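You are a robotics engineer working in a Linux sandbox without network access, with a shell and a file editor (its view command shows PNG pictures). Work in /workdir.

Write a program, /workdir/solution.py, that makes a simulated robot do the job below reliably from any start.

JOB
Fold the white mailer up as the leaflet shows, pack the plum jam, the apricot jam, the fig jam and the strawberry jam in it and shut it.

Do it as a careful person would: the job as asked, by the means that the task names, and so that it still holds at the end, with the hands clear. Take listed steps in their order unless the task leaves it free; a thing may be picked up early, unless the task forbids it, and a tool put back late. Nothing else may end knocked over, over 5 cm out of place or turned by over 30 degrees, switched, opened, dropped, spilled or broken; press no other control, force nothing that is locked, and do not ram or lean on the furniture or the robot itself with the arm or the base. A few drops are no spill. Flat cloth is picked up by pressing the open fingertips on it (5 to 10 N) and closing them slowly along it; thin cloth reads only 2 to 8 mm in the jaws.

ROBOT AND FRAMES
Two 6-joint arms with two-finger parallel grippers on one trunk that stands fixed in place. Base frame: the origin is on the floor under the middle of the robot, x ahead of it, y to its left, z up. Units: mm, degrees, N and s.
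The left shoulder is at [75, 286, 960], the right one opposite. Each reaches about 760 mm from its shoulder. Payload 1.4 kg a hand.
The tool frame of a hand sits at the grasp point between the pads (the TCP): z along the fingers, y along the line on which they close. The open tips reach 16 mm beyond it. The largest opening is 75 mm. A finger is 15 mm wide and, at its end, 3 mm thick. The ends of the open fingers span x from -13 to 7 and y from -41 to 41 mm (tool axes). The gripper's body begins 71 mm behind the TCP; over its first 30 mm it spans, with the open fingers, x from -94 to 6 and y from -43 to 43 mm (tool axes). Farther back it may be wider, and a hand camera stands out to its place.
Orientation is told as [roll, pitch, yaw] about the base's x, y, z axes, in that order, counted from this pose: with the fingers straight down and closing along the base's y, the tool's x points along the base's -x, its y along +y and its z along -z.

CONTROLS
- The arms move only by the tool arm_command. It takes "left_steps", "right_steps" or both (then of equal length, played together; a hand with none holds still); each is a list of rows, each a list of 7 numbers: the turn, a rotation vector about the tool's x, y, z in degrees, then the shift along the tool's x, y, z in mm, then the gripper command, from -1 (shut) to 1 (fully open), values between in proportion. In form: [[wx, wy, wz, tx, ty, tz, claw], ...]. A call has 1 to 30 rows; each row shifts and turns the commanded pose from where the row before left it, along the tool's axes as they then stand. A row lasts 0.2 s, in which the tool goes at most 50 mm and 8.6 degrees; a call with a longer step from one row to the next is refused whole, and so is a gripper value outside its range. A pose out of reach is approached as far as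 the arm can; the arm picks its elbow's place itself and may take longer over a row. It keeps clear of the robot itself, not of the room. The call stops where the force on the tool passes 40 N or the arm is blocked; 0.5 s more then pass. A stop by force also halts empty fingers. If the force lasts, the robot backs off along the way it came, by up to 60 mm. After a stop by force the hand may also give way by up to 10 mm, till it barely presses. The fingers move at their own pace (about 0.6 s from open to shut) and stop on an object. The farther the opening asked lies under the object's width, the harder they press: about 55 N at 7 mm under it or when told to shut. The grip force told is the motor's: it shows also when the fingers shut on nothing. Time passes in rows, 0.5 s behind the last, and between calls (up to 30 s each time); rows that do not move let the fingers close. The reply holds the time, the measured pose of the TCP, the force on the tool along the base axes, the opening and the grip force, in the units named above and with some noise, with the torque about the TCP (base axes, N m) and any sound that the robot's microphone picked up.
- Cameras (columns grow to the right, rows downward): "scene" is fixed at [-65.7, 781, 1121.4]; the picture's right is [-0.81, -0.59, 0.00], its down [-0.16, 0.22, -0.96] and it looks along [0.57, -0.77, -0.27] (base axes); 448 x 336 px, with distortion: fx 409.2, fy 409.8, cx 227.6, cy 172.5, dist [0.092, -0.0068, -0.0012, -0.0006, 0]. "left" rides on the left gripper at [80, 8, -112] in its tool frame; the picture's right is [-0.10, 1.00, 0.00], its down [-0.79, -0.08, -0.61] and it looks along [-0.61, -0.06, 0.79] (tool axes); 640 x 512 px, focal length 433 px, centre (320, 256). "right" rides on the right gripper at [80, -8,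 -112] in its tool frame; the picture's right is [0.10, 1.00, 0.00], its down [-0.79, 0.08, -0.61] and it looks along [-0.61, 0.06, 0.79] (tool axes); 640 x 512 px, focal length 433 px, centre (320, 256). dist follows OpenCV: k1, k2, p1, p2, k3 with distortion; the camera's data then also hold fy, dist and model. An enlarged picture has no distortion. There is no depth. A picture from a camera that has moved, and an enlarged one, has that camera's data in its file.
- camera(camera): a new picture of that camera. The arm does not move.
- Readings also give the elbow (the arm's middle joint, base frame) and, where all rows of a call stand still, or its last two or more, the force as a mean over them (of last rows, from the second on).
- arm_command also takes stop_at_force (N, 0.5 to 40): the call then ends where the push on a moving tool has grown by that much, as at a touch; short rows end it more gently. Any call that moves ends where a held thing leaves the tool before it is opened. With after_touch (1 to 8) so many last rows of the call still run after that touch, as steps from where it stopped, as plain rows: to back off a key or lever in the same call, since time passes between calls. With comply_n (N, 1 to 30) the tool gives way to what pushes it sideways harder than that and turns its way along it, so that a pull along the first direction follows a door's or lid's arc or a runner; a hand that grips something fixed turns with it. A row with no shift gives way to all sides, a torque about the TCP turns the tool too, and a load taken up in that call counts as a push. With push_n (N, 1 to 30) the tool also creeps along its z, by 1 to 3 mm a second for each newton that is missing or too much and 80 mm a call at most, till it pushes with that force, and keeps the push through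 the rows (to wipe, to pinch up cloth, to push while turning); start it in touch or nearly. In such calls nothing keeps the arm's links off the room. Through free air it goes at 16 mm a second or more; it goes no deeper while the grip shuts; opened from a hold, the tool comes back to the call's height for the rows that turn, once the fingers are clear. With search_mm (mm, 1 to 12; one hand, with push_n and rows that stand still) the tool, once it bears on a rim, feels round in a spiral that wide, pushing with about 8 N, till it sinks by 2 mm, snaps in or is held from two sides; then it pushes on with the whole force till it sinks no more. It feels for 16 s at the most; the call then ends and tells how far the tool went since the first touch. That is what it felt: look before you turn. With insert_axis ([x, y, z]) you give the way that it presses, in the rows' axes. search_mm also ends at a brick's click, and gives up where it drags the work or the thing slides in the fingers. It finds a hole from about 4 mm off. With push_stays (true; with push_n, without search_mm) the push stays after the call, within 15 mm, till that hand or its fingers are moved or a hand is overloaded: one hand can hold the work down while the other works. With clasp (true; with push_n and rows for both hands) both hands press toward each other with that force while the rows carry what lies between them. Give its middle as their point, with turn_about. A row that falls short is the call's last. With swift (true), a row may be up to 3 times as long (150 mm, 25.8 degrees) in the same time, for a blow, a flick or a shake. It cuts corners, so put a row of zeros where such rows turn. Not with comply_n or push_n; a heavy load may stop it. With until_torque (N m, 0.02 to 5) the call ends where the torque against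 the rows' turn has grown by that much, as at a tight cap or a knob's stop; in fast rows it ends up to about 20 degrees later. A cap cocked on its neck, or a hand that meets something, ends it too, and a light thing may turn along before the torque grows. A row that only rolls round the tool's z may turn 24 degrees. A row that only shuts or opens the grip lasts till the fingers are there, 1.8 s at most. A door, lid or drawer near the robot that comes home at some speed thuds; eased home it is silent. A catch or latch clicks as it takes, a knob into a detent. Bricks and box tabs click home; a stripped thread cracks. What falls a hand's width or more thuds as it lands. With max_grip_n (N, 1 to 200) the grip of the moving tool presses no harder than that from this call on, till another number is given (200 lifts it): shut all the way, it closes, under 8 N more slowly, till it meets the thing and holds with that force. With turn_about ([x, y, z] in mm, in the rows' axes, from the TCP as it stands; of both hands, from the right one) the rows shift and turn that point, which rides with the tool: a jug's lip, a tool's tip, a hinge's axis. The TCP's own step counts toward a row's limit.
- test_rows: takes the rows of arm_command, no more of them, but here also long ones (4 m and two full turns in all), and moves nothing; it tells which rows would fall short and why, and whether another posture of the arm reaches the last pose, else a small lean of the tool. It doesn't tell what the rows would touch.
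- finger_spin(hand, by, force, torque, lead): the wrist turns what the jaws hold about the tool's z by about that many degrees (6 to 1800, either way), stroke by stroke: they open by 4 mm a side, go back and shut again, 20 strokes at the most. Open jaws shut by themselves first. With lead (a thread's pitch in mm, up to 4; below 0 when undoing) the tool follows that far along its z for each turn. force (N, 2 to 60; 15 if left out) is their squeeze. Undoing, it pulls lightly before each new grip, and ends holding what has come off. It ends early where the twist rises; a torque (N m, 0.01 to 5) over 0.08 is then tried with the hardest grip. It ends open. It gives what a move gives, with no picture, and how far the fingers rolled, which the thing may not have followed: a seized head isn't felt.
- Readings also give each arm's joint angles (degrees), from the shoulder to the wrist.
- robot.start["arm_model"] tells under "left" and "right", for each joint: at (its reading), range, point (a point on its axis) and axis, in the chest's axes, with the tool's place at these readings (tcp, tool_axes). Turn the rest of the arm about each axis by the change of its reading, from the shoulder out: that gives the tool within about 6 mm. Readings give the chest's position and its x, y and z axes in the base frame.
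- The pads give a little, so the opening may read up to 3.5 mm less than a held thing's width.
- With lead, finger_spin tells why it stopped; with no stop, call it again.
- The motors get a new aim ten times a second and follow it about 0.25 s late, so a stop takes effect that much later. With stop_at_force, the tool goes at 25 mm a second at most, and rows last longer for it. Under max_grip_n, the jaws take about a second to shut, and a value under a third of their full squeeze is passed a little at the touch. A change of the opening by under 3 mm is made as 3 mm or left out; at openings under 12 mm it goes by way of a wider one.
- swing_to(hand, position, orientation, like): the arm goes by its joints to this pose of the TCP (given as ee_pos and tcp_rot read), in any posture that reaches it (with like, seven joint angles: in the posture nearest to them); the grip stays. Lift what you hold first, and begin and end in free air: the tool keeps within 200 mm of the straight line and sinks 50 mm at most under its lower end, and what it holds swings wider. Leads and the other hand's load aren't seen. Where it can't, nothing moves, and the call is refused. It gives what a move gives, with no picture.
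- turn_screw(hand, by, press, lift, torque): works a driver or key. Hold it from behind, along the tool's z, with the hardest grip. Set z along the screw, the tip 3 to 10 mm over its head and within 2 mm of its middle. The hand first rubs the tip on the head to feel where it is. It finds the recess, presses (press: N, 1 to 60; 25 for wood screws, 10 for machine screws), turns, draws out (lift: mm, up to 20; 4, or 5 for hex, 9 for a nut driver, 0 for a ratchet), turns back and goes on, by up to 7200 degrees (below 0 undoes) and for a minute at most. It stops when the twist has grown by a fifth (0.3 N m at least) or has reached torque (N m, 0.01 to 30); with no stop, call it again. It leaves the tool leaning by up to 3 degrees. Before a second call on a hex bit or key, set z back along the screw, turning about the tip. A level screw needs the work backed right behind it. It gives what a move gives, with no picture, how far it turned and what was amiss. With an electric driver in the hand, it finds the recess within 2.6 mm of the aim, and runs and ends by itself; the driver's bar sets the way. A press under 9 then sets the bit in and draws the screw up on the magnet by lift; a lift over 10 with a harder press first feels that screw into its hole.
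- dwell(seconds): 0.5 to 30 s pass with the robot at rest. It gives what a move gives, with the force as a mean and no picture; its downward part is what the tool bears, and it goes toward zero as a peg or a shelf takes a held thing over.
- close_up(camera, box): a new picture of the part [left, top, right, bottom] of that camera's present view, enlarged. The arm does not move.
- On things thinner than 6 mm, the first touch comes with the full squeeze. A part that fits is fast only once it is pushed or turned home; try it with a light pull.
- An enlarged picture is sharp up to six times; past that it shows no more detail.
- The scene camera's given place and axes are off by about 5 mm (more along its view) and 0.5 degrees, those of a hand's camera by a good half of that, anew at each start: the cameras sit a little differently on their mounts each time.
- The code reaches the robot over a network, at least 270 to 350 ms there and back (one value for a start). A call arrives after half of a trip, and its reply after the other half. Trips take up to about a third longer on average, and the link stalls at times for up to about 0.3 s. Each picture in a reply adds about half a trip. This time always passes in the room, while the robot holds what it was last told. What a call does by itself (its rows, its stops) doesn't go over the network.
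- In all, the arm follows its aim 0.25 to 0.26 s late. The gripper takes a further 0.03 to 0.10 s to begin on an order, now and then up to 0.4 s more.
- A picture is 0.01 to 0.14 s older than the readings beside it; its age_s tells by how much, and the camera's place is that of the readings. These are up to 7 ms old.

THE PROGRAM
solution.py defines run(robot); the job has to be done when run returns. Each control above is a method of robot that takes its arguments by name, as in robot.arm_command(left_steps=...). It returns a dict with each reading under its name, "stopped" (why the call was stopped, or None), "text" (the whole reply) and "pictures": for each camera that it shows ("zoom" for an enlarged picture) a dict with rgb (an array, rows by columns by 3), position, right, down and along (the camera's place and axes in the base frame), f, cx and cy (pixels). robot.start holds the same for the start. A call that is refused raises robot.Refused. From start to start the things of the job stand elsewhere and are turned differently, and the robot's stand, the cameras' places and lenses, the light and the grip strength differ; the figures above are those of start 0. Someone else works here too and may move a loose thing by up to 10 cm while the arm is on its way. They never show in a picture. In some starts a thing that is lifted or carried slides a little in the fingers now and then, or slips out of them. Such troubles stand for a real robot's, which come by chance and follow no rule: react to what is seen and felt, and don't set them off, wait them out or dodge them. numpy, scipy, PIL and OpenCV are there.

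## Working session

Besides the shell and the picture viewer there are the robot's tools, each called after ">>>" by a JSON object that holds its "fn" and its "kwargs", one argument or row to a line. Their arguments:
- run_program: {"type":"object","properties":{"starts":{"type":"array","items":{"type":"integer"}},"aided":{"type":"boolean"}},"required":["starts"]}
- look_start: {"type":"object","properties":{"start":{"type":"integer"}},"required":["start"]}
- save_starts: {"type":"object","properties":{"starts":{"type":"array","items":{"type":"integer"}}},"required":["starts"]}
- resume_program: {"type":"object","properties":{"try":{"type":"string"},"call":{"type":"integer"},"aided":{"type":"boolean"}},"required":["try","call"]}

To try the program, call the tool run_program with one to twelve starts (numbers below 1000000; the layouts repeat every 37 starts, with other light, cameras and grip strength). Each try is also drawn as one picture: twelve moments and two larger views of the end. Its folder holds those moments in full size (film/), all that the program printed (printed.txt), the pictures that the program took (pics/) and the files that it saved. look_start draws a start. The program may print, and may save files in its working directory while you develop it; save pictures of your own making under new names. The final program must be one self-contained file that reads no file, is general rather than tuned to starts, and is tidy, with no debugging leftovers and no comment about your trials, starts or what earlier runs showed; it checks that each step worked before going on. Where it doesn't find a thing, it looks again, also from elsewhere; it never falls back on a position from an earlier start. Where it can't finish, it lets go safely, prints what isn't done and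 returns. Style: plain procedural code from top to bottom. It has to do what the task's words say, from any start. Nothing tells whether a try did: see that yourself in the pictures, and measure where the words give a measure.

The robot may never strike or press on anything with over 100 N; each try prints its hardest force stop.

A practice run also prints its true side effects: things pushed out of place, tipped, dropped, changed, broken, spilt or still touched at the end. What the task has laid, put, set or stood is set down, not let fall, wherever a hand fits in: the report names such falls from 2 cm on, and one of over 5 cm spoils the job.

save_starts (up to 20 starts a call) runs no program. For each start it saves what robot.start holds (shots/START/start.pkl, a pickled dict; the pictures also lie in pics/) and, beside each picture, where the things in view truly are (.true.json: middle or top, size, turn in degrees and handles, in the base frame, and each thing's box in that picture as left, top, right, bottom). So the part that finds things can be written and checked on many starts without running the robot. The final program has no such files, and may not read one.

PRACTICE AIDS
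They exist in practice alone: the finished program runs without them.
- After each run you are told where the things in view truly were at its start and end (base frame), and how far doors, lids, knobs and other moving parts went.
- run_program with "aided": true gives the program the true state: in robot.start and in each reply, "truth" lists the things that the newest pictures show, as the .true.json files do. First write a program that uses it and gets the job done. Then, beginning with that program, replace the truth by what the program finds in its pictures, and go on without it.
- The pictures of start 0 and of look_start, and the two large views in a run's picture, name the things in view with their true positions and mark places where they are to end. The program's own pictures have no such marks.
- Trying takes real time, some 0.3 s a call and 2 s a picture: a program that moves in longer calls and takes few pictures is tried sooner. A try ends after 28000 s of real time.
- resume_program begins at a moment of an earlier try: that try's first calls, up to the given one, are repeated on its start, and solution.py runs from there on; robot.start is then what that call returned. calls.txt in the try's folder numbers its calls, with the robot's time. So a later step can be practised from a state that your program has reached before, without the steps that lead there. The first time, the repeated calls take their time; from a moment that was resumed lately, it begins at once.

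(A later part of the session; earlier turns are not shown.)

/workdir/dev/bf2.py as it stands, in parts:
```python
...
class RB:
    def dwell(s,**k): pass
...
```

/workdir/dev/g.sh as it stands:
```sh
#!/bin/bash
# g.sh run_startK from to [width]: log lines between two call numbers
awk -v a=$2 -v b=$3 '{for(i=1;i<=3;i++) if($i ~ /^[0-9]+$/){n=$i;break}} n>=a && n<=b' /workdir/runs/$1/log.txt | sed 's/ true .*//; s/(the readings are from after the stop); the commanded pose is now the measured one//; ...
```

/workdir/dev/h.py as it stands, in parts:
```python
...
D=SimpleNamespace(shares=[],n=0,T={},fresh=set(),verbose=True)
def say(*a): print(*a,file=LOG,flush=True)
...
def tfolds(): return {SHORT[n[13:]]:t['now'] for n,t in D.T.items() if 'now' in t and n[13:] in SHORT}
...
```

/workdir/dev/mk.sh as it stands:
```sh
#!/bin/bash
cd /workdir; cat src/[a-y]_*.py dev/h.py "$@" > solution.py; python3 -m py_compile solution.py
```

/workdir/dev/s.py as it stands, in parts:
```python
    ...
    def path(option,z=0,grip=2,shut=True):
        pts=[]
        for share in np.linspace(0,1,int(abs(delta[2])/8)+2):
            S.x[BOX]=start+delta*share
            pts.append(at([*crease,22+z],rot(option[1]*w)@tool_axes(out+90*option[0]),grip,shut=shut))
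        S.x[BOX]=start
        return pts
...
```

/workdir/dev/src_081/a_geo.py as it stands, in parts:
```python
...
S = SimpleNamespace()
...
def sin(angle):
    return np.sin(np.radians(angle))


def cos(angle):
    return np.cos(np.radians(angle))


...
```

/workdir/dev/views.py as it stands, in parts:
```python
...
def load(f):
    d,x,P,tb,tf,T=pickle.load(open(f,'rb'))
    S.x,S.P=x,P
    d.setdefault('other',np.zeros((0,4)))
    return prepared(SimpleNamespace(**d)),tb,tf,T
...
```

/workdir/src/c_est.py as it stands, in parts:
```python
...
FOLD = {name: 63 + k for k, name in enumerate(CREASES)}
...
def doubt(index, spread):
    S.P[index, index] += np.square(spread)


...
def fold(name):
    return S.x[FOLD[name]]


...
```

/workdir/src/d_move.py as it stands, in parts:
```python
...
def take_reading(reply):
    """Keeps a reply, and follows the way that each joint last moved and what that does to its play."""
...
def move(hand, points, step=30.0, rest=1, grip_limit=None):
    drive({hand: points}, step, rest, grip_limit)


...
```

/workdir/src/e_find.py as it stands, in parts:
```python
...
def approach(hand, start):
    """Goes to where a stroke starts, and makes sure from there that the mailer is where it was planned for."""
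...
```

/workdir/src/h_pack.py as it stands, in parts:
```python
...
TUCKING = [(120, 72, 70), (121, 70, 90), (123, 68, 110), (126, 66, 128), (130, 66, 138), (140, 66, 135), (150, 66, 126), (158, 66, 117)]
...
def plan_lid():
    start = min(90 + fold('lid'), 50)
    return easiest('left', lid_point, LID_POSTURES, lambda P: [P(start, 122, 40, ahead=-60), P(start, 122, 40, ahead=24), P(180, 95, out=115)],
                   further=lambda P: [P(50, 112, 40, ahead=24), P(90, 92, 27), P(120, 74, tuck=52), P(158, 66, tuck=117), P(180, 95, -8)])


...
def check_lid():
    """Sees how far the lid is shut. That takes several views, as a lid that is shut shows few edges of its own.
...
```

View /workdir/runs/093_start149/film.png

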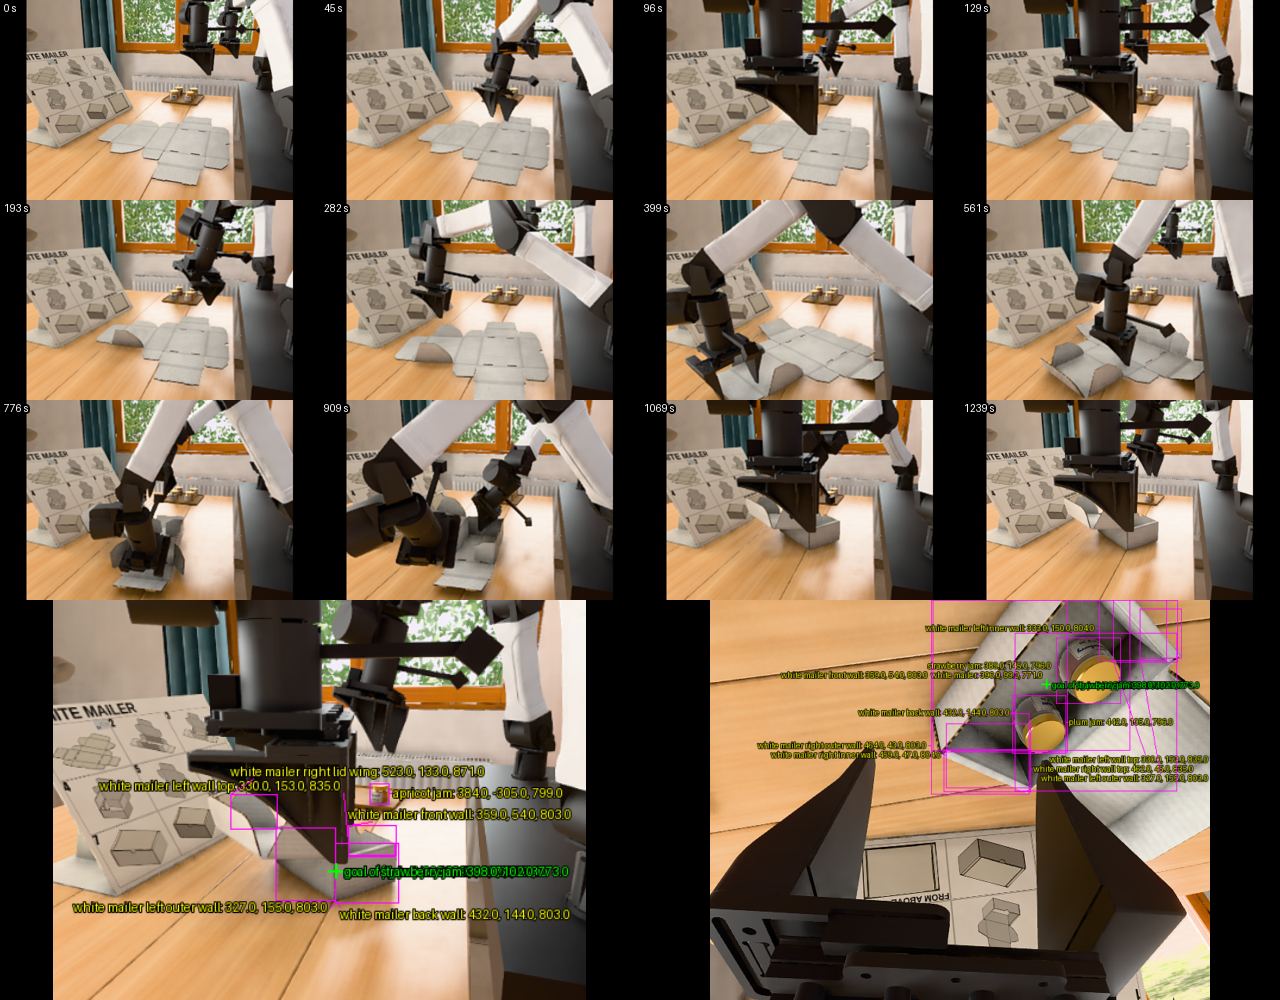

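```bash
cd /workdir && cat dev/mont.py; sed -n 436,446p runs/093_start149/calls.txt | cut -c1-260; python3 - <<'E'
import pickle,glob,sys
sys.path.insert(0,'/workdir')
from types import SimpleNamespace
for n in (438,448,451,453,457,463,471,473,479):
    try: v=pickle.load(open(f'/workdir/runs/093_start149/v{n}.pkl','rb'))
    except Exception as e: print(n,e); continue
    print(n,[(k,t['centre'],t.get('tilt')) for k,t in v[5].items() if k.endswith('jam') and 'goal' not in k and k[:3] in('fig','apr')])
E
cat dev/views.py
```

```text
import sys,glob
from PIL import Image, ImageDraw
def mont(fs,out,cols=3,w=None):
    ims=[Image.open(f).convert('RGB') for f in fs]
    w=w or max(i.size[0] for i in ims)
    ims=[i.resize((w,int(i.size[1]*w/i.size[0])),Image.LANCZOS) for i in ims]
    h=max(i.size[1] for i in ims)
    W=Image.new('RGB',(w*min(cols,len(ims)),h*((len(ims)+cols-1)//cols)))
    for k,(i,f) in enumerate(zip(ims,fs)):
        ImageDraw.Draw(i).text((3,3),f.split('/')[-1],fill=(255,0,0)); W.paste(i,(w*(k%cols),h*(k//cols)))
    W.save(out)
if __name__=='__main__':
    cols=int(sys.argv[1]); w=int(sys.argv[2]); mont(sys.argv[3:],'/workdir/pics/m.png',cols,w)
436 1151.9 s arm_command
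437 1153.9 s arm_command
438 1154.2 s camera
439 1156.6 s arm_command
440 1158.2 s arm_command
441 1160.3 s arm_command
442 1163.7 s arm_command
443 1166.9 s arm_command
444 1170.7 s arm_command
445 1171.7 s swing_to
446 1175.4 s arm_command
438 [('apricot jam', [386.0, -306.0, 799.0], 0), ('fig jam', [377.0, -385.0, 799.0], 0)]
448 [('apricot jam', [384.0, -305.0, 799.0], 0), ('fig jam', [667.0, -239.0, 793.0], 90)]
451 [('apricot jam', [384.0, -305.0, 799.0], 0), ('fig jam', [667.0, -239.0, 793.0], 90)]
453 [('apricot jam', [384.0, -305.0, 799.0], 0), ('fig jam', [667.0, -239.0, 793.0], 90)]
457 [('apricot jam', [384.0, -305.0, 799.0], 0), ('fig jam', [667.0, -239.0, 793.0], 90)]
463 [('apricot jam', [384.0, -305.0, 799.0], 0), ('fig jam', [667.0, -239.0, 793.0], 90)]
471 [('apricot jam', [384.0, -305.0, 799.0], 0), ('fig jam', [667.0, -239.0, 793.0], 90)]
473 [('apricot jam', [384.0, -305.0, 799.0], 0), ('fig jam', [667.0, -239.0, 793.0], 90)]
479 [('apricot jam', [384.0, -305.0, 799.0], 0), ('fig jam', [667.0, -239.0, 793.0], 90)]
"""montage of saved views: views.py cols width overlay files..."""
import sys,pickle,glob,os
exec(''.join(open(f).read() for f in sorted(glob.glob('/workdir/src/[a-y]_*.py'))))
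def load(f):
    d,x,P,tb,tf,T=pickle.load(open(f,'rb'))
    S.x,S.P=x,P
    d.setdefault('other',np.zeros((0,4)))
    return prepared(SimpleNamespace(**d)),tb,tf,T
def overlay(v,label=''):
    im=v.rgb[:400].copy(); e=outline(S.x,v)
    if len(e.at):
        c=contrast_along(v,e,np.arange(-2,2.1)).max(1)
        for a,n,k in zip(e.at,e.normal,c): cv2.line(im,tuple(np.int32(a*8+.5)),tuple(np.int32((a+4*n)*8+.5)),(0,160,0) if k>.35 else (255,0,0),2,cv2.LINE_AA,3)
    cv2.putText(im,label,(5,25),0,.8,(0,0,255),2); return im
def sheet(ims,cols,w,out='/workdir/pics/m.png'):
    ims=[cv2.resize(i,(w,int(i.shape[0]*w/i.shape[1])),interpolation=cv2.INTER_AREA) for i in ims]
    while len(ims)%cols: ims.append(ims[0]*0)
    cv2.imwrite(out,np.vstack([np.hstack(ims[k:k+cols]) for k in range(0,len(ims),cols)])[...,::-1])
if __name__=='__main__':
    ims=[]
    for f in sys.argv[3:]:
        v=load(f)[0]; im=v.rgb[:420].copy(); cv2.putText(im,os.path.basename(f)[:-4]+v.hand[0],(5,25),0,.9,(255,0,0),2); ims.append(im)
    sheet(ims,int(sys.argv[1]),int(sys.argv[2]))
```

```bash
cd /workdir && dev/g.sh 093_start168 378 412 170; grep -n "lids" runs/093_start168/log.txt | head -8 | cut -c1-250; python3 dev/views.py 3 430 runs/093_start168/v38*.pkl runs/093_start168/v39*.pkl runs/093_start149/v45[137].pkl; ls runs/093_start168/v3[89]*
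```

```text
   378  r [111 84 104.] F [0 0 1.] g 40.3 0 wR=93 lid=-77 wL=70 tuck=66 B[440 68 50.]
   379  r [112 84 103.] F [-1 1 2.] g 1.9 58 wR=93 lid=-76 wL=73 tuck=66 B[441 67 50.]
   381  r [112 79 106.] F [-3 -1 -1.] g 1.9 58 wR=93 lid=-74 wL=90 tuck=66 B[435 69 50.] tilt3 z774.0
  fit 383 r [0.91]  moved [ 2 -2 -2.] off [ 1 12 1.] wL=89~1/89
== 383 t1042 pack [436 80 51.]
== 383 t1042 pack_jar 0 [436 80 51.]
   384  r [ -32 -326 91.] F [0 0 1.] g 74.9 0 wR=93 wL=89 B[435 68 50.]
  lids 385 [ 667 -155.]
   386  r [ -36 -329 31.] F [-0 1 1.] g 61.9 0 wR=93 wL=89 B[435 68 50.]
   387  r [ -34 -329 30.] F [ 1 -1 0.] g 14.4 0 wR=93 wL=89 B[435 68 50.]
   !! UPSET 387 the jaws missed the jar in ['run', 'run', 'pack', 'until', 'pack_jar']
== 387 t1054 recover [436 80 51.]
  fit 391 l [0.81]  moved [ 3 0 -1.] off [-1 11 1.]
== 391 t1067 pack_jar 1 [434 79 51.]
== 391 t1067 find_jars 4 [434 79 51.]
  lids 394 [ 608 -196.] [ 560 -136.] [618 -90.] [ 677 -144.]
   395  r [ -19 -331 90.] F [-4 3 0.] g 74.9 0 wR=93 wL=89 B[435 68 50.]
  lids 396 [ 681 -143.]
   397  r [ -16 -331 31.] F [-0 -0 2.] g 62.4 0 wR=93 wL=89 B[435 68 50.]
   398  r [ -17 -331 27.] F [-1 1 0.] g 0.0 25 wR=93 wL=89 B[435 68 50.]
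   !! UPSET 398 the jaws missed the jar in ['run', 'run', 'pack', 'until', 'pack_jar']
== 398 t1087 recover [434 79 51.]
  fit 402 l [0.83]  moved [-0 0 -0.] off [-0 11 1.]
== 402 t1101 pack_jar 2 [435 79 51.]
== 402 t1101 find_jars 4 [435 79 51.]
  lids 405 [ 611 -195.] [ 562 -136.] [620 -89.] [ 695 -149.]
   406  r [ -10 -346 94.] F [ 0 -0 0.] g 74.9 0 wR=93 wL=89 B[435 68 50.]
  lids 407 [ 698 -149.]
   408  r [ -10 -348 30.] F [-0 0 1.] g 61.9 0 wR=93 wL=89 B[435 68 50.]
   409  r [  -8 -350 31.] F [-1 1 1.] g 20.9 0 wR=93 wL=89 B[435 68 50.]
   !! UPSET 409 the jaws missed the jar in ['run', 'run', 'pack', 'until', 'pack_jar']
== 409 t1119 recover [435 79 51.]
35:  lids 51 [ 609. -195.] [ 561. -134.] [620. -86.] [ 667. -149.] true [ 610. -209.  799.] [ 675. -162.  799.] [628. -97. 799.] [ 563. -144.  799.]
351:  lids 385 [ 667. -155.] true [ 610. -209.  799.] [ 675. -162.  799.] [628. -97. 799.] [ 563. -144.  799.]
359:  lids 394 [ 608. -196.] [ 560. -136.] [618. -90.] [ 677. -144.] true [ 610. -209.  799.] [ 687. -155.  799.] [628. -97. 799.] [ 563. -144.  799.]
361:  lids 396 [ 681. -143.] true [ 610. -209.  799.] [ 687. -155.  799.] [628. -97. 799.] [ 563. -144.  799.]
369:  lids 405 [ 611. -195.] [ 562. -136.] [620. -89.] [ 695. -149.] true [ 613. -208.  799.] [ 706. -161.  799.] [630. -96. 799.] [ 565. -144.  799.]
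371:  lids 407 [ 698. -149.] true [ 613. -208.  799.] [ 706. -161.  799.] [630. -96. 799.] [ 565. -144.  799.]
379:  lids 416 [ 621. -194.] [ 571. -136.] [627. -88.] true [ 624. -207.  799.] [ 720. -158.  799.] [637. -94. 799.] [ 575. -144.  799.]
380:  lids 418 true [ 624. -207.  799.] [ 720. -158.  799.] [637. -94. 799.] [ 575. -144.  799.]
runs/093_start168/v383.pkl
runs/093_start168/v385.pkl
runs/093_start168/v391.pkl
runs/093_start168/v394.pkl
runs/093_start168/v396.pkl
```

View /workdir/pics/m.png

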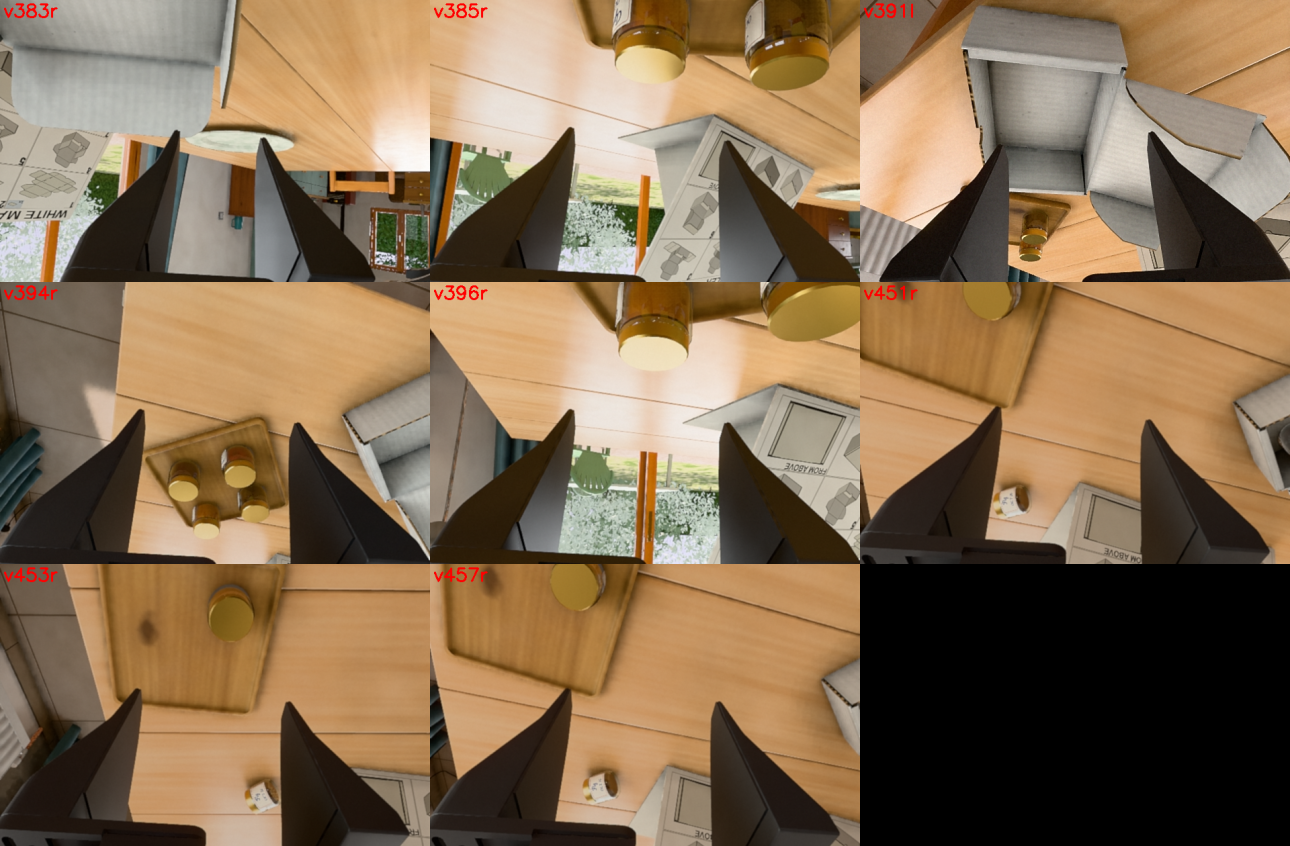

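```bash
cd /workdir && dev/g.sh 093_start159 340 352 200; echo ...; dev/g.sh 093_start159 440 539 150 | grep -v lids | head -64
```

```text
   340  l [ 37 188 39.] F [-1 1 1.] g 0.0 34 oL=3 tL=8 iL=39 B[397 139 7.]
   341  l [31 80 77.] F [-0 1 2.] g 40.7 0 feL=92 oL=88 tL=8 iL=37 beL=89 B[397 139 7.]
   342  l [36 71 27.] F [-1 0 3.] g 27.7 1 feL=89 oL=89 tL=91 iL=63 beL=89 B[398 138 7.]
   343  l [35 80 36.] F [ 0 1 -3.] g 17.1 36 feL=90 oL=89 tL=84 iL=82 beL=89 B[396 144 8.] tilt3 z776.0
== 343 t972 latch left [391 151 9.]
   344  l [27 84 27.] F [-0 -0 1.] g 15.2 0 feL=90 oL=90 tL=75 iL=104 beL=90 B[392 143 9.]
   345 jaws l [28 84 28.] F [0 0 1.] g 9.5 5 feL=90 oL=90 tL=76 iL=104 beL=90 B[392 142 9.]
   !! 346 heard: click, click
   346  l [31 84 21.] F [-2 -1 7.] g 9.5 6 feL=90 oL=90 tL=81 iL=99 beL=90 B[393 142 9.]
   !! 347 left hand out of reach, approached as far as the arm can: row 1 (row 1: the arm can't take that pose from this posture; short by 0.0 mm and 3.0 degree
   347 jaws l [32 84 22.] F [ 0 -0 0.] g 14.4 0 feL=90 oL=90 tL=81 iL=99 beL=90 B[393 142 9.]
   348  l [29 83 18.] F [-6 3 24.] g 14.4 0 feL=90 oL=90 tL=88 iL=91 beL=90 B[393 142 9.]
   349  l [26 84 15.] F [ 2 1 20.] g 14.4 0 feL=90 oL=90 tL=88 iL=91 beL=90 B[393 142 9.]
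   !! 350 stopped in row 5 (left hand): the force on the tool passed its limit at 46 N (the readings are from after the stop); the commanded pose is now the mea [-5.6, 1.2, 14.0] [1.6, -0.2, 0.2]
   !! UPSET 350 the arm was stopped in ['close_side', 'latch', 'press_wall', 'move', 'drive']
   352  l [ 2 70 91.] F [ 0 0 -2.] g 36.5 0 feL=90 oL=90 tL=88 iL=92 beL=90 B[395 141 8.]
...
  fit 440 r [0.72]  moved [ 0 -0 1.] off [-2 9 2.]
   441  r [-25 -32 40.] F [-1 1 -1.] g 44.1 33  B[404 113 50.]
   442  r [-24 -33 37.] F [-0 1 0.] g 44.1 32  B[404 113 50.]
   443  r [-23 -33 34.] F [-0 0 0.] g 44.1 33  B[404 113 50.]
   444  r [-24 -32 31.] F [ 0 -1 0.] g 44.1 32  B[404 113 50.]
   445  r [-24 -33 29.] F [-0 -1 0.] g 44.1 32  B[404 113 50.]
   446  r [-24 -33 25.] F [-1 0 1.] g 44.1 34  B[404 113 50.]
   447  r [-24 -32 25.] F [-1 0 5.] g 44.1 33  B[404 113 50.]
   448  r [-24 -32 24.] F [-2 -1 11.] g 44.1 33  B[404 113 50.]
   449  r [-23 -32 22.] F [-3 0 -0.] g 54.0 0  B[404 113 50.]
   450  r [-23 -33 99.] F [-0 0 -0.] g 54.0 0 wR=90 B[404 113 50.]
== 451 t1210 shut [402 122 52.]
== 451 t1210 shut_lid 0 [402 122 52.]
  fit 455 l [0.95]  moved [-1 6 0.] off [3 6 2.]
   456  l [120 1 103.] F [ 3 -2 -1.] g 74.9 0 wL=88 lid=-70 tuck=72 wR=90 B[404 113 50.]
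   460  l [-10 -3 117.] F [-2 1 2.] g 31.5 2 wL=88 lid=50 tuck=115 wR=90 B[410 118 51.]
   461  l [-22 -14 94.] F [-4 5 12.] g 44.5 5 wL=88 lid=60 tuck=104 wR=90 B[418 117 52.]
   462  l [-47 0 76.] F [ 1 -1 1.] g 60.8 1 wL=89 lid=78 tuck=69 wR=90 B[418 118 52.]
   463  l [-70 2 67.] F [2 4 6.] g 74.9 1 wL=89 lid=86 tuck=55 wR=90 B[417 117 52.]
   464  l [-68 3 59.] F [-2 8 22.] g 74.9 1 wL=89 lid=87 tuck=35 wR=90 B[417 117 52.]
  fit 468 l [0.64]  moved [-2 3 -1.] off [-7 3 0.] lid=38~0/36 tuck=67~2/55WRONG
  fit 470 l [0.66]  moved [-6 5 1.] off [0 7 1.] lid=38~0/36
  fit 473 l [0.84]  moved [ 1 -2 -0.] off [-3 6 1.] lid=39~1/36
  lid seen at 37.0 wL=88 lid=36 tuck=55 wR=90 B[417 117 52.]
== 473 t1274 shut_lid 1 [414 123 53.]
== 473 t1274 reopen_lid [414 123 53.]
  fit 475 l [0.98]  moved [3 1 1.] off [-4 4 1.]
  fit 479 l [0.79]  moved [-5 1 1.] off [-0 6 1.] lid=9~0/10 tuck=75~1/72
  fit 481 l [0.62]  moved [ 0 0 -0.] off [0 6 1.]
   483  l [ -9 -3 117.] F [-2 -1 3.] g 30.8 2 wL=88 lid=52 tuck=115 wR=90 B[423 121 53.]
   484  l [-22 -13 93.] F [-4 5 13.] g 44.8 5 wL=88 lid=60 tuck=106 wR=90 B[430 120 54.]
   485  l [-48 4 74.] F [ 1 -0 0.] g 61.2 1 wL=89 lid=80 tuck=72 wR=90 B[429 121 54.]
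   486  l [-66 5 65.] F [2 0 7.] g 74.9 1 wL=89 lid=86 tuck=56 wR=90 B[429 121 54.]
   487  l [-65 6 57.] F [-1 7 22.] g 74.9 0 wL=89 lid=87 tuck=36 wR=90 B[429 121 54.]
  fit 490 l [0.61]  moved [-3 3 -2.] off [-8 3 -0.] lid=39~0/36 tuck=70~1/57WRONG wL=94~2/88WRONG
  fit 492 l [0.66]  moved [-5 6 1.] off [-1 7 1.] lid=39~0/36 tuck=64~1/57WRONG
  fit 495 l [0.81]  moved [ 1 -2 -0.] off [-4 6 0.] lid=39~1/36
  lid seen at 37.0 wL=88 lid=36 tuck=57 wR=90 B[429 121 54.]
== 495 t1345 shut_lid 2 [425 127 54.]
== 495 t1345 reopen_lid [425 127 54.]
  fit 497 l [0.95]  moved [1 1 1.] off [-4 4 1.]
  fit 501 l [0.79]  moved [-5 1 0.] off [-1 7 1.] lid=9~0/10 tuck=77~1/74
  fit 503 l [0.65]  moved [ 0 1 -0.] off [-0 6 1.]
   505  l [ -9 -3 117.] F [-2 0 2.] g 31.2 2 wL=88 lid=51 tuck=116 wR=90 B[434 125 55.]
   506  l [-23 -13 94.] F [-4 6 15.] g 45.2 8 wL=88 lid=59 tuck=103 wR=90 B[441 125 55.]
   507  l [-47 3 74.] F [ 1 -2 1.] g 61.6 1 wL=89 lid=80 tuck=74 wR=90 B[441 126 54.]
   508  l [-67 5 66.] F [3 1 6.] g 74.9 1 wL=89 lid=86 tuck=58 wR=90 B[441 126 55.]
   509  l [-66 6 58.] F [-2 6 22.] g 74.9 2 wL=89 lid=87 tuck=36 wR=90 B[441 126 55.]
  fit 512 l [0.53, 0.59, 0.36]  moved [-6 3 -2.] off [-8 4 -0.] lid=42~1/36 tuck=73~1/58WRONG wL=95~2/88WRONG
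  fit 514 l [0.65]  moved [-5 6 1.] off [-1 7 1.] lid=39~0/36 tuck=71~2/58WRONG
  fit 517 l [0.67]  moved [ 1 -1 -0.] off [-4 6 0.] lid=88~40/36 tuck=71~2/58WRONG
  lid seen at 37.0 wL=88 lid=36 tuck=58 wR=90 B[441 126 55.]
== 517 t1417 shut_lid 3 [437 132 55.]
== 517 t1417 reopen_lid [437 132 55.]
  fit 519 l [0.8]  moved [ 6 4 -1.] off [-4 -0 1.] tuck=68~2/58WRONG
  fit 523 l [0.79]  moved [-9 -2 1.] off [-1 7 1.] lid=10~0/10 tuck=78~1/75
  fit 525 l [0.85]  moved [ 1 1 -0.] off [-0 6 1.]
   527  l [ -9 -3 117.] F [-1 1 2.] g 31.2 2 wL=88 lid=52 tuck=110 wR=90 B[447 132 55.]
   528  l [-29 -4 80.] F [-0 1 2.] g 44.8 0 wL=89 lid=73 tuck=90 wR=90 B[449 134 55.]
   529  l [-49 3 74.] F [ 0 -1 0.] g 60.8 1 wL=89 lid=80 tuck=74 wR=90 B[449 134 55.]
   530  l [-68 4 66.] F [1 2 7.] g 74.9 1 wL=89 lid=86 tuck=58 wR=90 B[449 134 55.]
   531  l [-66 6 57.] F [-2 8 23.] g 74.9 2 wL=89 lid=87 tuck=35 wR=90 B[449 134 55.]
  fit 534 l [0.55, 0.54, 0.55]  moved [-9 -1 -1.] off [-6 4 -0.] lid=41~0/38 tuck=72~2/58WRONG wL=94~1/88WRONG
  fit 536 l [0.67]  moved [-4 4 0.] off [-0 7 1.] lid=40~0/38 tuck=71~2/58WRONG
```

```bash
cd /workdir && dev/g.sh 093_start174 460 483 150; python3 - <<'E'
import pickle,glob,numpy as np
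for r in ('174','159','148','151','155'):
    fs=sorted(glob.glob(f'/workdir/runs/093_start{r}/v*.pkl'))
    v=pickle.load(open(fs[-4],'rb')); tb=v[3]; c,s=np.cos(np.radians(tb[2])),np.sin(np.radians(tb[2]))
    print(r,fs[-4][-7:],[(np.round((np.array(t['centre'][:2])-tb[:2])@np.array([[c,-s],[s,c]])).tolist(),t['centre'][2],t.get('tilt')) for k,t in v[5].items() if k.endswith('jam') and 'goal' not in k])
E
```

```text
   460  r [-23 -32 99.] F [-0 -0 -1.] g 54.1 0  B[402 93 49.]
  lids 461 [412 67.]
== 461 t1218 shut [402 105 51.]
== 461 t1218 shut_lid 0 [402 105 51.]
  fit 465 l [0.72]  moved [-2 2 1.] off [ 2 12 2.]
   466  l [122 21 95.] F [ 2 -1 -0.] g 74.9 0 wL=89 lid=-81 tuck=67 wR=87 B[394 80 48.]
   470  l [ -9 19 116.] F [-2 2 1.] g 32.3 2 wL=89 lid=40 tuck=139 wR=88 B[399 84 47.]
   471  l [-26 20 79.] F [-2 0 4.] g 43.9 2 wL=89 lid=68 tuck=130 B[399 84 46.]
   472  l [-47 26 74.] F [ 1 -2 2.] g 62.0 1 wL=89 lid=76 tuck=101 B[400 85 46.]
   473  l [-69 29 62.] F [ 2 -0 4.] g 74.9 1 wL=89 lid=88 tuck=91 B[397 83 48.]
   474  l [-68 32 53.] F [-3 9 22.] g 74.9 0 wL=89 lid=92 tuck=88 B[397 83 48.]
  fit 478 l [0.86]  moved [12 3 1.] off [ 2 11 2.] lid=94~20/88 tuck=69~2/92WRONG
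  fit 480 l [0.69]  moved [0 1 1.] off [ 3 10 2.] lid=88~40/88 tuck=69~2/92WRONG
  fit 483 l [0.95]  moved [ 0 -0 0.] off [2 9 2.] lid=87~0/88 tuck=69~2/92WRONG
  lid seen at 89.0 wL=89 lid=88 tuck=92 B[397 83 48.]
== end 483 1282.0 wL=89 lid=88 tuck=92 B[397 83 48.]
174 465.pkl [([-19.0, -33.0], 796.0, 0), ([34.0, -31.0], 796.0, 0), ([34.0, 31.0], 796.0, 0), ([-16.0, 34.0], 796.0, 0)]
159 525.pkl [([32.0, -33.0], 796.0, 0), ([33.0, 34.0], 796.0, 0), ([-20.0, 34.0], 796.0, 0), ([-20.0, -34.0], 796.0, 0)]
148 470.pkl [([34.0, 33.0], 796.0, 0), ([34.0, -30.0], 796.0, 0), ([-19.0, -31.0], 796.0, 0), ([-19.0, 33.0], 796.0, 0)]
151 489.pkl [([-18.0, 32.0], 796.0, 0), ([-16.0, -32.0], 796.0, 0), ([32.0, -34.0], 796.0, 0), ([33.0, 32.0], 796.0, 0)]
155 476.pkl [([33.0, -34.0], 796.0, 0), ([-20.0, -33.0], 796.0, 0), ([-18.0, 32.0], 796.0, 0), ([34.0, 27.0], 796.0, 0)]
```

```bash
cd /workdir && for d in runs/089_start* runs/093_start*; do echo "${d#runs/}: $(awk '/shut_lid 0/{f=1} f&&/^  \. /{print} f&&/lid seen/{exit}' $d/log.txt | sed -E 's/.* l \[ *([-0-9. ]+)\] F \[ *([-0-9. ]+)\] g ([0-9.]+) .*lid=([-0-9]+) tuck=([0-9]+).*B\[(.*)\]/\4,\5 B\6/' | head -4 | tr -s ' ' | tr '\n' '|' | cut -c1-130) $(grep 'lid seen' $d/log.txt | head -1 | grep -o 'at [0-9.]*\|lid=[0-9]*' | tr '\n' ' ') $(awk '/shut_lid 0/{f=1} f&&/fit/{print;exit}' $d/log.txt | grep -o 'moved.*off \[[^]]*\]' | tr -s ' ')"; done
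```

```text
089_start111: -79,68 B412. 94. 52.|49,125 B419. 98. 52.|74,102 B421. 99. 51.|90,90 B420. 99. 52.| at 93.0 lid=92  moved [-0. 7. -0.] off [-6. 9. 2.]
089_start113: -76,65 B401. 101. 52.|48,119 B411. 108. 52.|73,102 B411. 108. 52.|89,90 B410. 108. 52.| at 92.0 lid=92  moved [-1. 2. 2.] off [9. 6. 1.]
089_start114:  . 503 l [121. 21. 91.] F [ 2. -0. -1.] g 75.1 0 wR=94 lid=-79 wL=89 tuck=69 B[413. 89. 52.]| . 506 l [ -7. 18. 116.] F [-2. 0. 5. at 92.0 lid=92  moved [0. 2. 2.] off [-5. 13. 2.]
089_start115:  . 447 l [121. 20. 91.] F [ 2. -2. -2.] g 75.0 0 wL=89 lid=-77 wR=90 tuck=66 B[441. 101. 52.]| . 450 l [-10. 19. 116.] F [-1. -1.  at 93.0 lid=92  moved [-2. 4. 1.] off [-3. 1. 0.]
089_start120: -69,72 B419. 99. 49.|49,129 B423. 101. 50.|73,108 B424. 102. 50.|88,91 B423. 101. 50.| at 92.0 lid=92  moved [-1. 5. 0.] off [-12. 8. 2.]
089_start122:  . 448 l [119. 0. 101.] F [ 3. -1. -0.] g 74.9 0 lid=-72 wL=89 tuck=77 wR=92 B[406. 111. 51.]| . 451 l [-11. -0. 116.] F [-2. 1. 3 at 37.0 lid=36  moved [0. 6. 1.] off [1. 7. 1.]
089_start125:  . 453 l [122. 21. 91.] F [3. 0. 0.] g 74.8 0 wR=92 lid=-78 wL=90 tuck=67 B[406. 100. 53.]| . 457 l [-10. 18. 116.] F [-3. 1. 2.]  at 92.0 lid=92  moved [-2. 5. 1.] off [-0. -0. -1.]
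089_start131:   
089_start138:   
089_start142:   
089_start143:   
089_start145: -76,62 B394. 103. 53.|50,118 B400. 106. 53.|74,101 B403. 110. 51.|90,89 B403. 110. 51.| at 93.0 lid=92  moved [1. 3. 2.] off [14. -2. -1.]
093_start148: -78,65 B411. 95. 49.|47,130 B418. 99. 49.|74,112 B418. 100. 49.|78,99 B420. 101. 49.| at 92.0 lid=92  moved [-3. 2. 0.] off [-4. 12. 2.]
093_start149:   
093_start151:  . 490 l [121. 1. 98.] F [ 2. -1. -0.] g 74.8 0 wR=90 lid=-74 wL=88 tuck=74 B[411. 96. 49.]| . 493 l [ -5. -2. 117.] F [-1. 1. 2.] at 92.0 lid=91  moved [-4. 7. -1.] off [-2. 11. 2.]
093_start153: -77,63 B409. 104. 50.|46,133 B415. 107. 50.|72,116 B415. 107. 50.|78,99 B417. 110. 49.| at 93.0 lid=92  moved [-4. 7. 2.] off [-1. -1. -1.]
093_start155:  . 477 l [121. 0. 98.] F [ 2. -2. -1.] g 74.9 0 wR=90 lid=-73 wL=88 tuck=78 B[372. 132. 49.]| . 480 l [ -8. -1. 117.] F [-1. -0. 3 at 92.0 lid=91  moved [-0. 4. 0.] off [6. 8. 2.]
093_start156:  . 487 l [120. 1. 98.] F [ 3. -2. -1.] g 75.1 0 wR=94 lid=-72 wL=89 tuck=74 B[443. 85. 52.]| . 490 l [ -6. -3. 116.] F [-2. 0. 2.] at 92.0 lid=91  moved [-2. 3. -0.] off [-0. -0. 0.]
093_start157: -73,74 B416. 92. 50.|48,124 B422. 96. 52.|71,104 B422. 96. 52.|77,100 B423. 97. 52.| at 93.0 lid=92  moved [-2. 5. 1.] off [-9. 8. 2.]
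093_start159: -70,72 B404. 113. 50.|50,115 B410. 118. 51.|60,104 B418. 117. 52.|78,69 B418. 118. 52.| at 37.0 lid=36  moved [-1. 6. 0.] off [3. 6. 2.]
093_start167:  . 453 l [120. 21. 99.] F [ 2. -1. 0.] g 74.8 0 lid=-74 wL=88 wR=92 tuck=69 B[406. 114. 52.]| . 456 l [ -9. 21. 118.] F [-3. -1. 3 at 93.0 lid=92  moved [-2. -0. 1.] off [-7. -7. -1.]
093_start168:   
093_start169: -70,67 B441. 79. 52.|48,122 B446. 83. 52.|71,105 B447. 83. 51.|78,99 B448. 84. 51.| at 92.0 lid=91  moved [-2. 2. -1.] off [17. 2. 0.]
093_start174: -81,67 B394. 80. 48.|40,139 B399. 84. 47.|68,130 B399. 84. 46.|76,101 B400. 85. 46.| at 89.0 lid=88  moved [-2. 2. 1.] off [ 2. 12. 2.]
```

```bash
cd /workdir && cat dev/r.py; echo ------; cat dev/j.py; cat dev/last.sh; cat dev/lt.sh; ls runs/093_start174/cp_4* runs/093_start159/cp_4*
```

```text
import glob as _g
def auto_resume(robot):
    for f in sorted(_g.glob('/workdir/runs/*/cp_*.pkl'),reverse=True):
        if not f.split('/')[3][:3] in BATCHES: continue
        n=int(f.split('cp_')[1][:-4]) if f.split('cp_')[1][:-4].isdigit() else -1
        a,b=pickle.load(open(f,'rb')); r=a['reading']
        if abs(r.get('clock',0)-robot.start['clock'])<3 and all(np.allclose(r[h+'_ee_pos'],robot.start[h+'_ee_pos'],atol=1.0) for h in SIDE):
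            vars(S).update(a); vars(D).update(b); S.robot=Spy(robot); say('resumed',f); return
    raise SystemExit('no checkpoint')
def run(robot):
    auto_resume(robot)
    try: job()
    except Exception: say('   !! ERROR',traceback.format_exc()[-600:])
    say('== end',D.n,S.reading.get('clock'),tstate())
------
BATCHES=['091']
def meas(h): return chain(h,read_joints(h))[:2]
def show(t):
    say(t,*[x for h in SIDE for x in (h[0],meas(h)[0],S.reading[h+'_contact_force'])])
def job():
    hand='right'; W=partial(palm_point,-1)
    move(hand, [W(30, 14, 30)], 6, 2, 200); show('pre')
    say('cmd',S.command['left'][0],S.command['right'][0])
    try: move(hand,[W(19,14,30,20),W(19,14,30,70)],5,2)
    except Upset: pass
    say(S.reading['text'][:400])
    show('stop'); M={h:meas(h) for h in SIDE}
    say('reckoned',S.command['left'][0],S.command['right'][0])
    z=lambda h:[[0.]*6+[claw(S.aim[h])]]*3
    take_reading(S.robot.arm_command(right_steps=z('right'))); show('zero r')
    take_reading(S.robot.arm_command(left_steps=z('left'))); show('zero l')
    for h in ('right','left'):
        take_reading(S.robot.arm_command(**{h+'_steps':[[0,0,0,0,0,-10.,-0.2 if h=='right' else 0.33]]*8+[[0.]*6+[-0.2 if h=='right' else 0.33]]*3})); show('up')
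        p,R=meas(h); say(h,'true command at stop',p+80*R[:,2],'turn vs measured',rot_vector(R@M[h][1].T),'vs reckoned',rot_vector(R@S.command[h][1].T))
#!/bin/bash
cd /workdir; sed 's/\. \+/ /g' $(ls -d runs/[0-9]* | tail -1)/log.txt | cut -c1-${1:-130}
#!/bin/bash
f=${1:-$(ls -td /workdir/runs/*/ | head -1)log.txt}
sed -n "/${2:-^latch}/,\$p" $f | sed -E 's/ (wL|wR|lid|tuck|feL|beL|feR|beR|front|back)=-?[0-9]+//g; s/ B\[[^]]*\]//; s/\. +/ /g; s/\[ +/[/g; s/\.\]/]/g' | cut -c1-${3:-120} | head -${4:-70}
runs/093_start159/cp_416.pkl
runs/093_start159/cp_433.pkl
runs/093_start159/cp_451.pkl
runs/093_start159/cp_473.pkl
runs/093_start159/cp_495.pkl
runs/093_start174/cp_412.pkl
runs/093_start174/cp_417.pkl
runs/093_start174/cp_423.pkl
runs/093_start174/cp_443.pkl
runs/093_start174/cp_461.pkl
```

```bash
cd /workdir && cat > dev/j.py <<'E'
BATCHES=['093']
def job():
    D.zlog=400
    P, start = plan_lid().point, 90 + fold('lid')
    approach('left', lambda: P(start, 122, 40, 0, ahead=-60))
    move('left', [P(start, 124, 40, 0, ahead=24), P(start, 112, 40, 0, ahead=24)], 15)
    move('left', [P(angle, 112, 40, ahead=24) for angle in np.linspace(start, 50, 5)], 12)
    doubt(FOLD['lid'], 50)
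    first=120
    swung = [P(angle, 93, tilt) for angle, tilt in ((60, 38), (75, 32), (90, 27), (105, 26), (116, 32)) if angle > start - 15]
    move('left', swung + [P(first, 74, tuck=52)], 11)
    for angle, radius, tuck in TUCKING:
        say(angle,radius,tuck); move('left', [P(angle, radius, tuck=tuck)], 6, 1)
    move('left', [P(163, 70, -17, 3, grip=51), P(167, 77, -10, 4, grip=61)], 6, 0)
    move('left', [P(170, 85, -8, 4), P(175, 92, -8, 6)], 8, 2)
    move('left', [P(181, 95, -8, 12)], 8, 3)
    for p in [P(180, 95, -8, 0, 3),P(180, 95, -8, 0, 10), P(180, 95, -8, 0, 40), P(180, 95, 0, 0, 115)]: move('left',[p], 12, 2)
    say({k:round(v,1) for k,v in tfolds().items()})
E
dev/mk.sh dev/r.py dev/j.py
```

```text
(no output)
```

>>> {"fn": "resume_program", "kwargs": {
  "try": "093_start174",
  "call": 461,
  "aided": true
}}

```text
start 174: the program ran to its end; ended at 1271 s after 22 calls; force stops 1, the hardest at 40 N; side effects: none; picture: runs/094_start174/film.png
truly, at the start (base frame, mm): white mailer middle [390.0, 75.0, 771.0], turned -14.0 degrees; plum jam middle [416.0, -317.0, 799.0], turned -14.0 degrees; white mailer inside top [391.0, 79.0, 773.0], turned -14.0 degrees; apricot jam middle [488.0, -352.0, 799.0], turned -38.0 degrees; fig jam middle [523.0, -280.0, 799.0], turned -14.0 degrees; strawberry jam middle [451.0, -245.0, 799.0], turned -38.0 degrees; white mailer left front ear middle [262.0, 17.0, 771.0], turned to -0.0 degrees (shut 90.0, open 0.0); white mailer left outer wall middle [274.0, 104.0, 771.0], turned to -0.0 degrees (shut 90.0, open 0.0); white mailer left wall top middle [240.0, 113.0, 771.0], turned to -0.0 degrees (shut 90.0, open 0.0); white mailer front wall middle [369.0, -11.0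, 771.0], turned to 0.0 degrees (shut 90.0, open 0.0); white mailer left inner wall middle [207.0, 121.0, 771.0], turned to -0.0 degrees (shut 90.0, open 0.0); white mailer left back ear middle [305.0, 187.0, 771.0], turned to 0.0 degrees (shut 90.0, open 0.0); white mailer back wall middle [412.0, 162.0, 771.0], turned to -0.0 degrees (shut 90.0, open 0.0); white mailer right front ear middle [476.0, -37.0, 771.0], turned to -0.0 degrees (shut 90.0, open 0.0); white mailer right outer wall middle [507.0, 46.0, 771.0], turned to -0.0 degrees (shut 90.0, open 0.0); white mailer left lid wing middle [336.0, 271.0, 771.0], turned to 0.0 degrees (shut 90.0, open 0.0)
truly, at the end (base frame, mm): white mailer lid middle [408.0, 97.0, 832.0], turned to 91.5 degrees (shut 90.0, open 0.0); white mailer left wall top middle [343.0, 152.0, 835.0], turned to 87.9 degrees (shut 90.0, open 0.0); white mailer front wall middle [369.0, 52.0, 803.0], turned to 89.3 degrees (shut 90.0, open 0.0); white mailer tuck flap middle [371.0, 55.0, 802.0], turned to 88.1 degrees (shut 90.0, open 0.0); white mailer left outer wall middle [340.0, 154.0, 803.0], turned to 89.6 degrees (shut 90.0, open 0.0); white mailer right wall top middle [472.0, 40.0, 835.0], turned to 85.8 degrees (shut 90.0, open 0.0); white mailer right lid wing middle [467.0, 46.0, 809.0], turned to 89.1 degrees (shut 90.0, open 0.0); white mailer right inner wall middle [469.0, 43.0, 804.0], turned to 93.5 degrees (shut 90.0, open 0.0); white mailer back wall middle [445.0, 139.0, 803.0], turned to 90.9 degrees (shut 90.0, open 0.0); white mailer right outer wall middle [474.0, 38.0, 803.0], turned to 89.6 degrees (shut 90.0, open 0.0); jam tray middle [469.0, -298.0, 776.0], turned -26.0 degrees
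truly, parts that move: white mailer left front ear turns from 90 (shut) to 0 (open) degrees: -0 at the start, -48 to 167.3 on the way, 89.5 at the end; white mailer left outer wall turns from 90 (shut) to 0 (open) degrees: -0 at the start, -0.2 to 90.4 on the way, 89.6 at the end; white mailer left wall top turns from 90 (shut) to 0 (open) degrees: -0 at the start, -1.4 to 98.1 on the way, 87.9 at the end; white mailer front wall turns from 90 (shut) to 0 (open) degrees: 0 at the start, 0 to 154.4 on the way, 89.3 at the end; white mailer left inner wall turns from 90 (shut) to 0 (open) degrees: -0 at the start, -0 to 110.6 on the way, 91.5 at the end; white mailer left back ear turns from 90 (shut) to 0 (open) degrees: 0 at the start, -71 to 168.5 on the way, 89.5 at the end; white mailer back wall turns from 90 (shut) to 0 (open) degrees: -0 at the start, -0.3 to 160.8 on the way, 90.9 at the end; white mailer right front ear turns from 90 (shut) to 0 (open) degrees: -0 at the start, -48 to 166.1 on the way, 89.5 at the end
```

```bash
cd /workdir && dev/last.sh 400
```

```text
resumed /workdir/runs/093_start174/cp_461.pkl
   463  r [-516 -277 194.] F [ 1 -1 0.] g 74.9 0 wL=89 lid=-77 tuck=67 B[402 93 49.]
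   464  l [186 20 165.] F [-1 -0 0.] g 74.9 0 wL=89 lid=-77 tuck=67 wR=87 B[402 93 49.]
  fit 465 l [0.76]  moved [-2 2 1.] off [ 2 12 2.]
   466  l [121 21 96.] F [ 2 -2 1.] g 74.9 0 wL=89 lid=-76 tuck=67 wR=87 B[402 93 49.]
   467  l [ 85 21 153.] F [ 2 -1 -1.] g 74.9 0 wL=89 lid=-40 tuck=67 wR=87 B[402 93 49.]
   468  l [ -8 21 147.] F [-0 0 1.] g 74.9 1 wL=89 lid=28 tuck=67 wR=87 B[402 93 49.]
120 72 70
   469  l [-12 21 141.] F [ 1 -1 0.] g 68.0 0 wL=89 lid=31 tuck=71 wR=87 B[402 93 49.]
121 70 90
   470  l [-11 21 133.] F [-1 -2 0.] g 59.7 0 wL=89 lid=35 tuck=84 wR=87 B[402 93 49.]
123 68 110
   471  l [-11 21 126.] F [-0 -1 2.] g 47.9 1 wL=89 lid=39 tuck=100 wR=88 B[402 93 49.]
126 66 128
   472  l [-10 20 120.] F [-1 0 2.] g 39.9 1 wL=89 lid=43 tuck=116 wR=88 B[402 93 49.]
130 66 138
   473  l [-11 20 116.] F [-2 1 3.] g 32.7 3 wL=89 lid=47 tuck=128 wR=88 B[403 93 49.]
140 66 135
   474  l [-17 19 104.] F [-2 0 2.] g 32.7 2 wL=89 lid=56 tuck=128 wR=88 B[406 95 49.]
150 66 126
   475  l [-22 19 91.] F [-1 2 3.] g 38.6 2 wL=89 lid=64 tuck=121 wR=88 B[407 96 49.]
158 66 117
   476  l [-27 19 79.] F [-1 0 2.] g 45.5 2 wL=89 lid=71 tuck=112 B[407 96 49.]
   477  l [-47 24 75.] F [ 2 -1 2.] g 61.1 0 wL=89 lid=78 tuck=99 B[408 97 49.]
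   478  l [-73 29 62.] F [ 1 -1 2.] g 74.9 1 wL=89 lid=89 tuck=91 B[407 96 49.]
   479  l [-72 31 52.] F [-3 9 23.] g 74.9 1 wL=89 lid=92 tuck=88 B[407 96 49.]
   480  l [-73 26 61.] F [ 1 -1 -0.] g 74.9 0 wL=89 lid=92 tuck=88 B[407 96 49.]
   481  l [-75 20 71.] F [-0 -1 0.] g 74.9 0 wL=89 lid=92 tuck=88 B[407 96 49.]
   482  l [-76 20 100.] F [-0 -0 -0.] g 74.9 0 wL=89 lid=92 tuck=88 B[407 96 49.]
   483  l [-75 20 183.] F [-0 1 -1.] g 74.9 0 wL=89 lid=92 tuck=88 B[407 96 49.]
{('front ear', 1): 89.5, ('outer', 1): 89.6, ('top', 1): 87.9, 'front': 89.3, ('inner', 1): 91.5, ('back ear', 1): 89.5, 'back': 91.0, ('front ear', -1): 89.5, ('outer', -1): 89.6, ('wing', 1): 89.1, 'lid': 91.5, 'tuck': 88.1, ('wing', -1): 88.5, ('back ear', -1): 89.5, ('top', -1): 85.8, ('inner', -1): 92.9}
== end 483 1270.5 wL=89 lid=92 tuck=88 B[407 96 49.]
```

```bash
cd /workdir && cat > dev/j.py <<'E'
BATCHES=['093']
def job():
    D.zlog=400
    P, start = plan_lid().point, 90 + fold('lid')
    approach('left', lambda: P(start, 122, 40, 0, 9, -60)); say('est lid',fold('lid'),fold('back'),tfolds()['back'])
    move('left', [P(start, 122, 40, 0, 9, 24), P(start, 112, 40, 0, ahead=24)], 15)
    move('left', [P(angle, 112, 40, ahead=24) for angle in np.linspace(start, 50, 5)], 12)
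    doubt(FOLD['lid'], 50)
    first=120
    swung = [P(angle, 93, tilt) for angle, tilt in ((60, 38), (75, 32), (90, 27), (105, 26), (116, 32)) if angle > start - 15]
    move('left', swung + [P(first, 74, tuck=52)], 11)
    for angle, radius, tuck in [(120, 72, 70), (121, 70, 90), (123, 68, 110), (126, 66, 132), (130, 66, 152), (140, 66, 150), (150, 66, 138), (158, 66, 122)]:
        say(angle,radius,tuck); move('left', [P(angle, radius, tuck=tuck)], 6, 1)
    move('left', [P(163, 70, -17, 3, grip=51), P(167, 77, -10, 4, grip=61)], 6, 0)
    move('left', [P(170, 85, -8, 4), P(175, 92, -8, 6)], 8, 2)
    move('left', [P(181, 95, -8, 12)], 8, 3)
    for p in [P(180, 95, -8, 0, 3),P(180, 95, -8, 0, 10), P(180, 95, -8, 0, 40), P(180, 95, 0, 0, 115)]: move('left',[p], 12, 2)
    take_reading(S.robot.dwell(seconds=20)); check_lid()
E
dev/mk.sh dev/r.py dev/j.py
```

```text
(no output)
```

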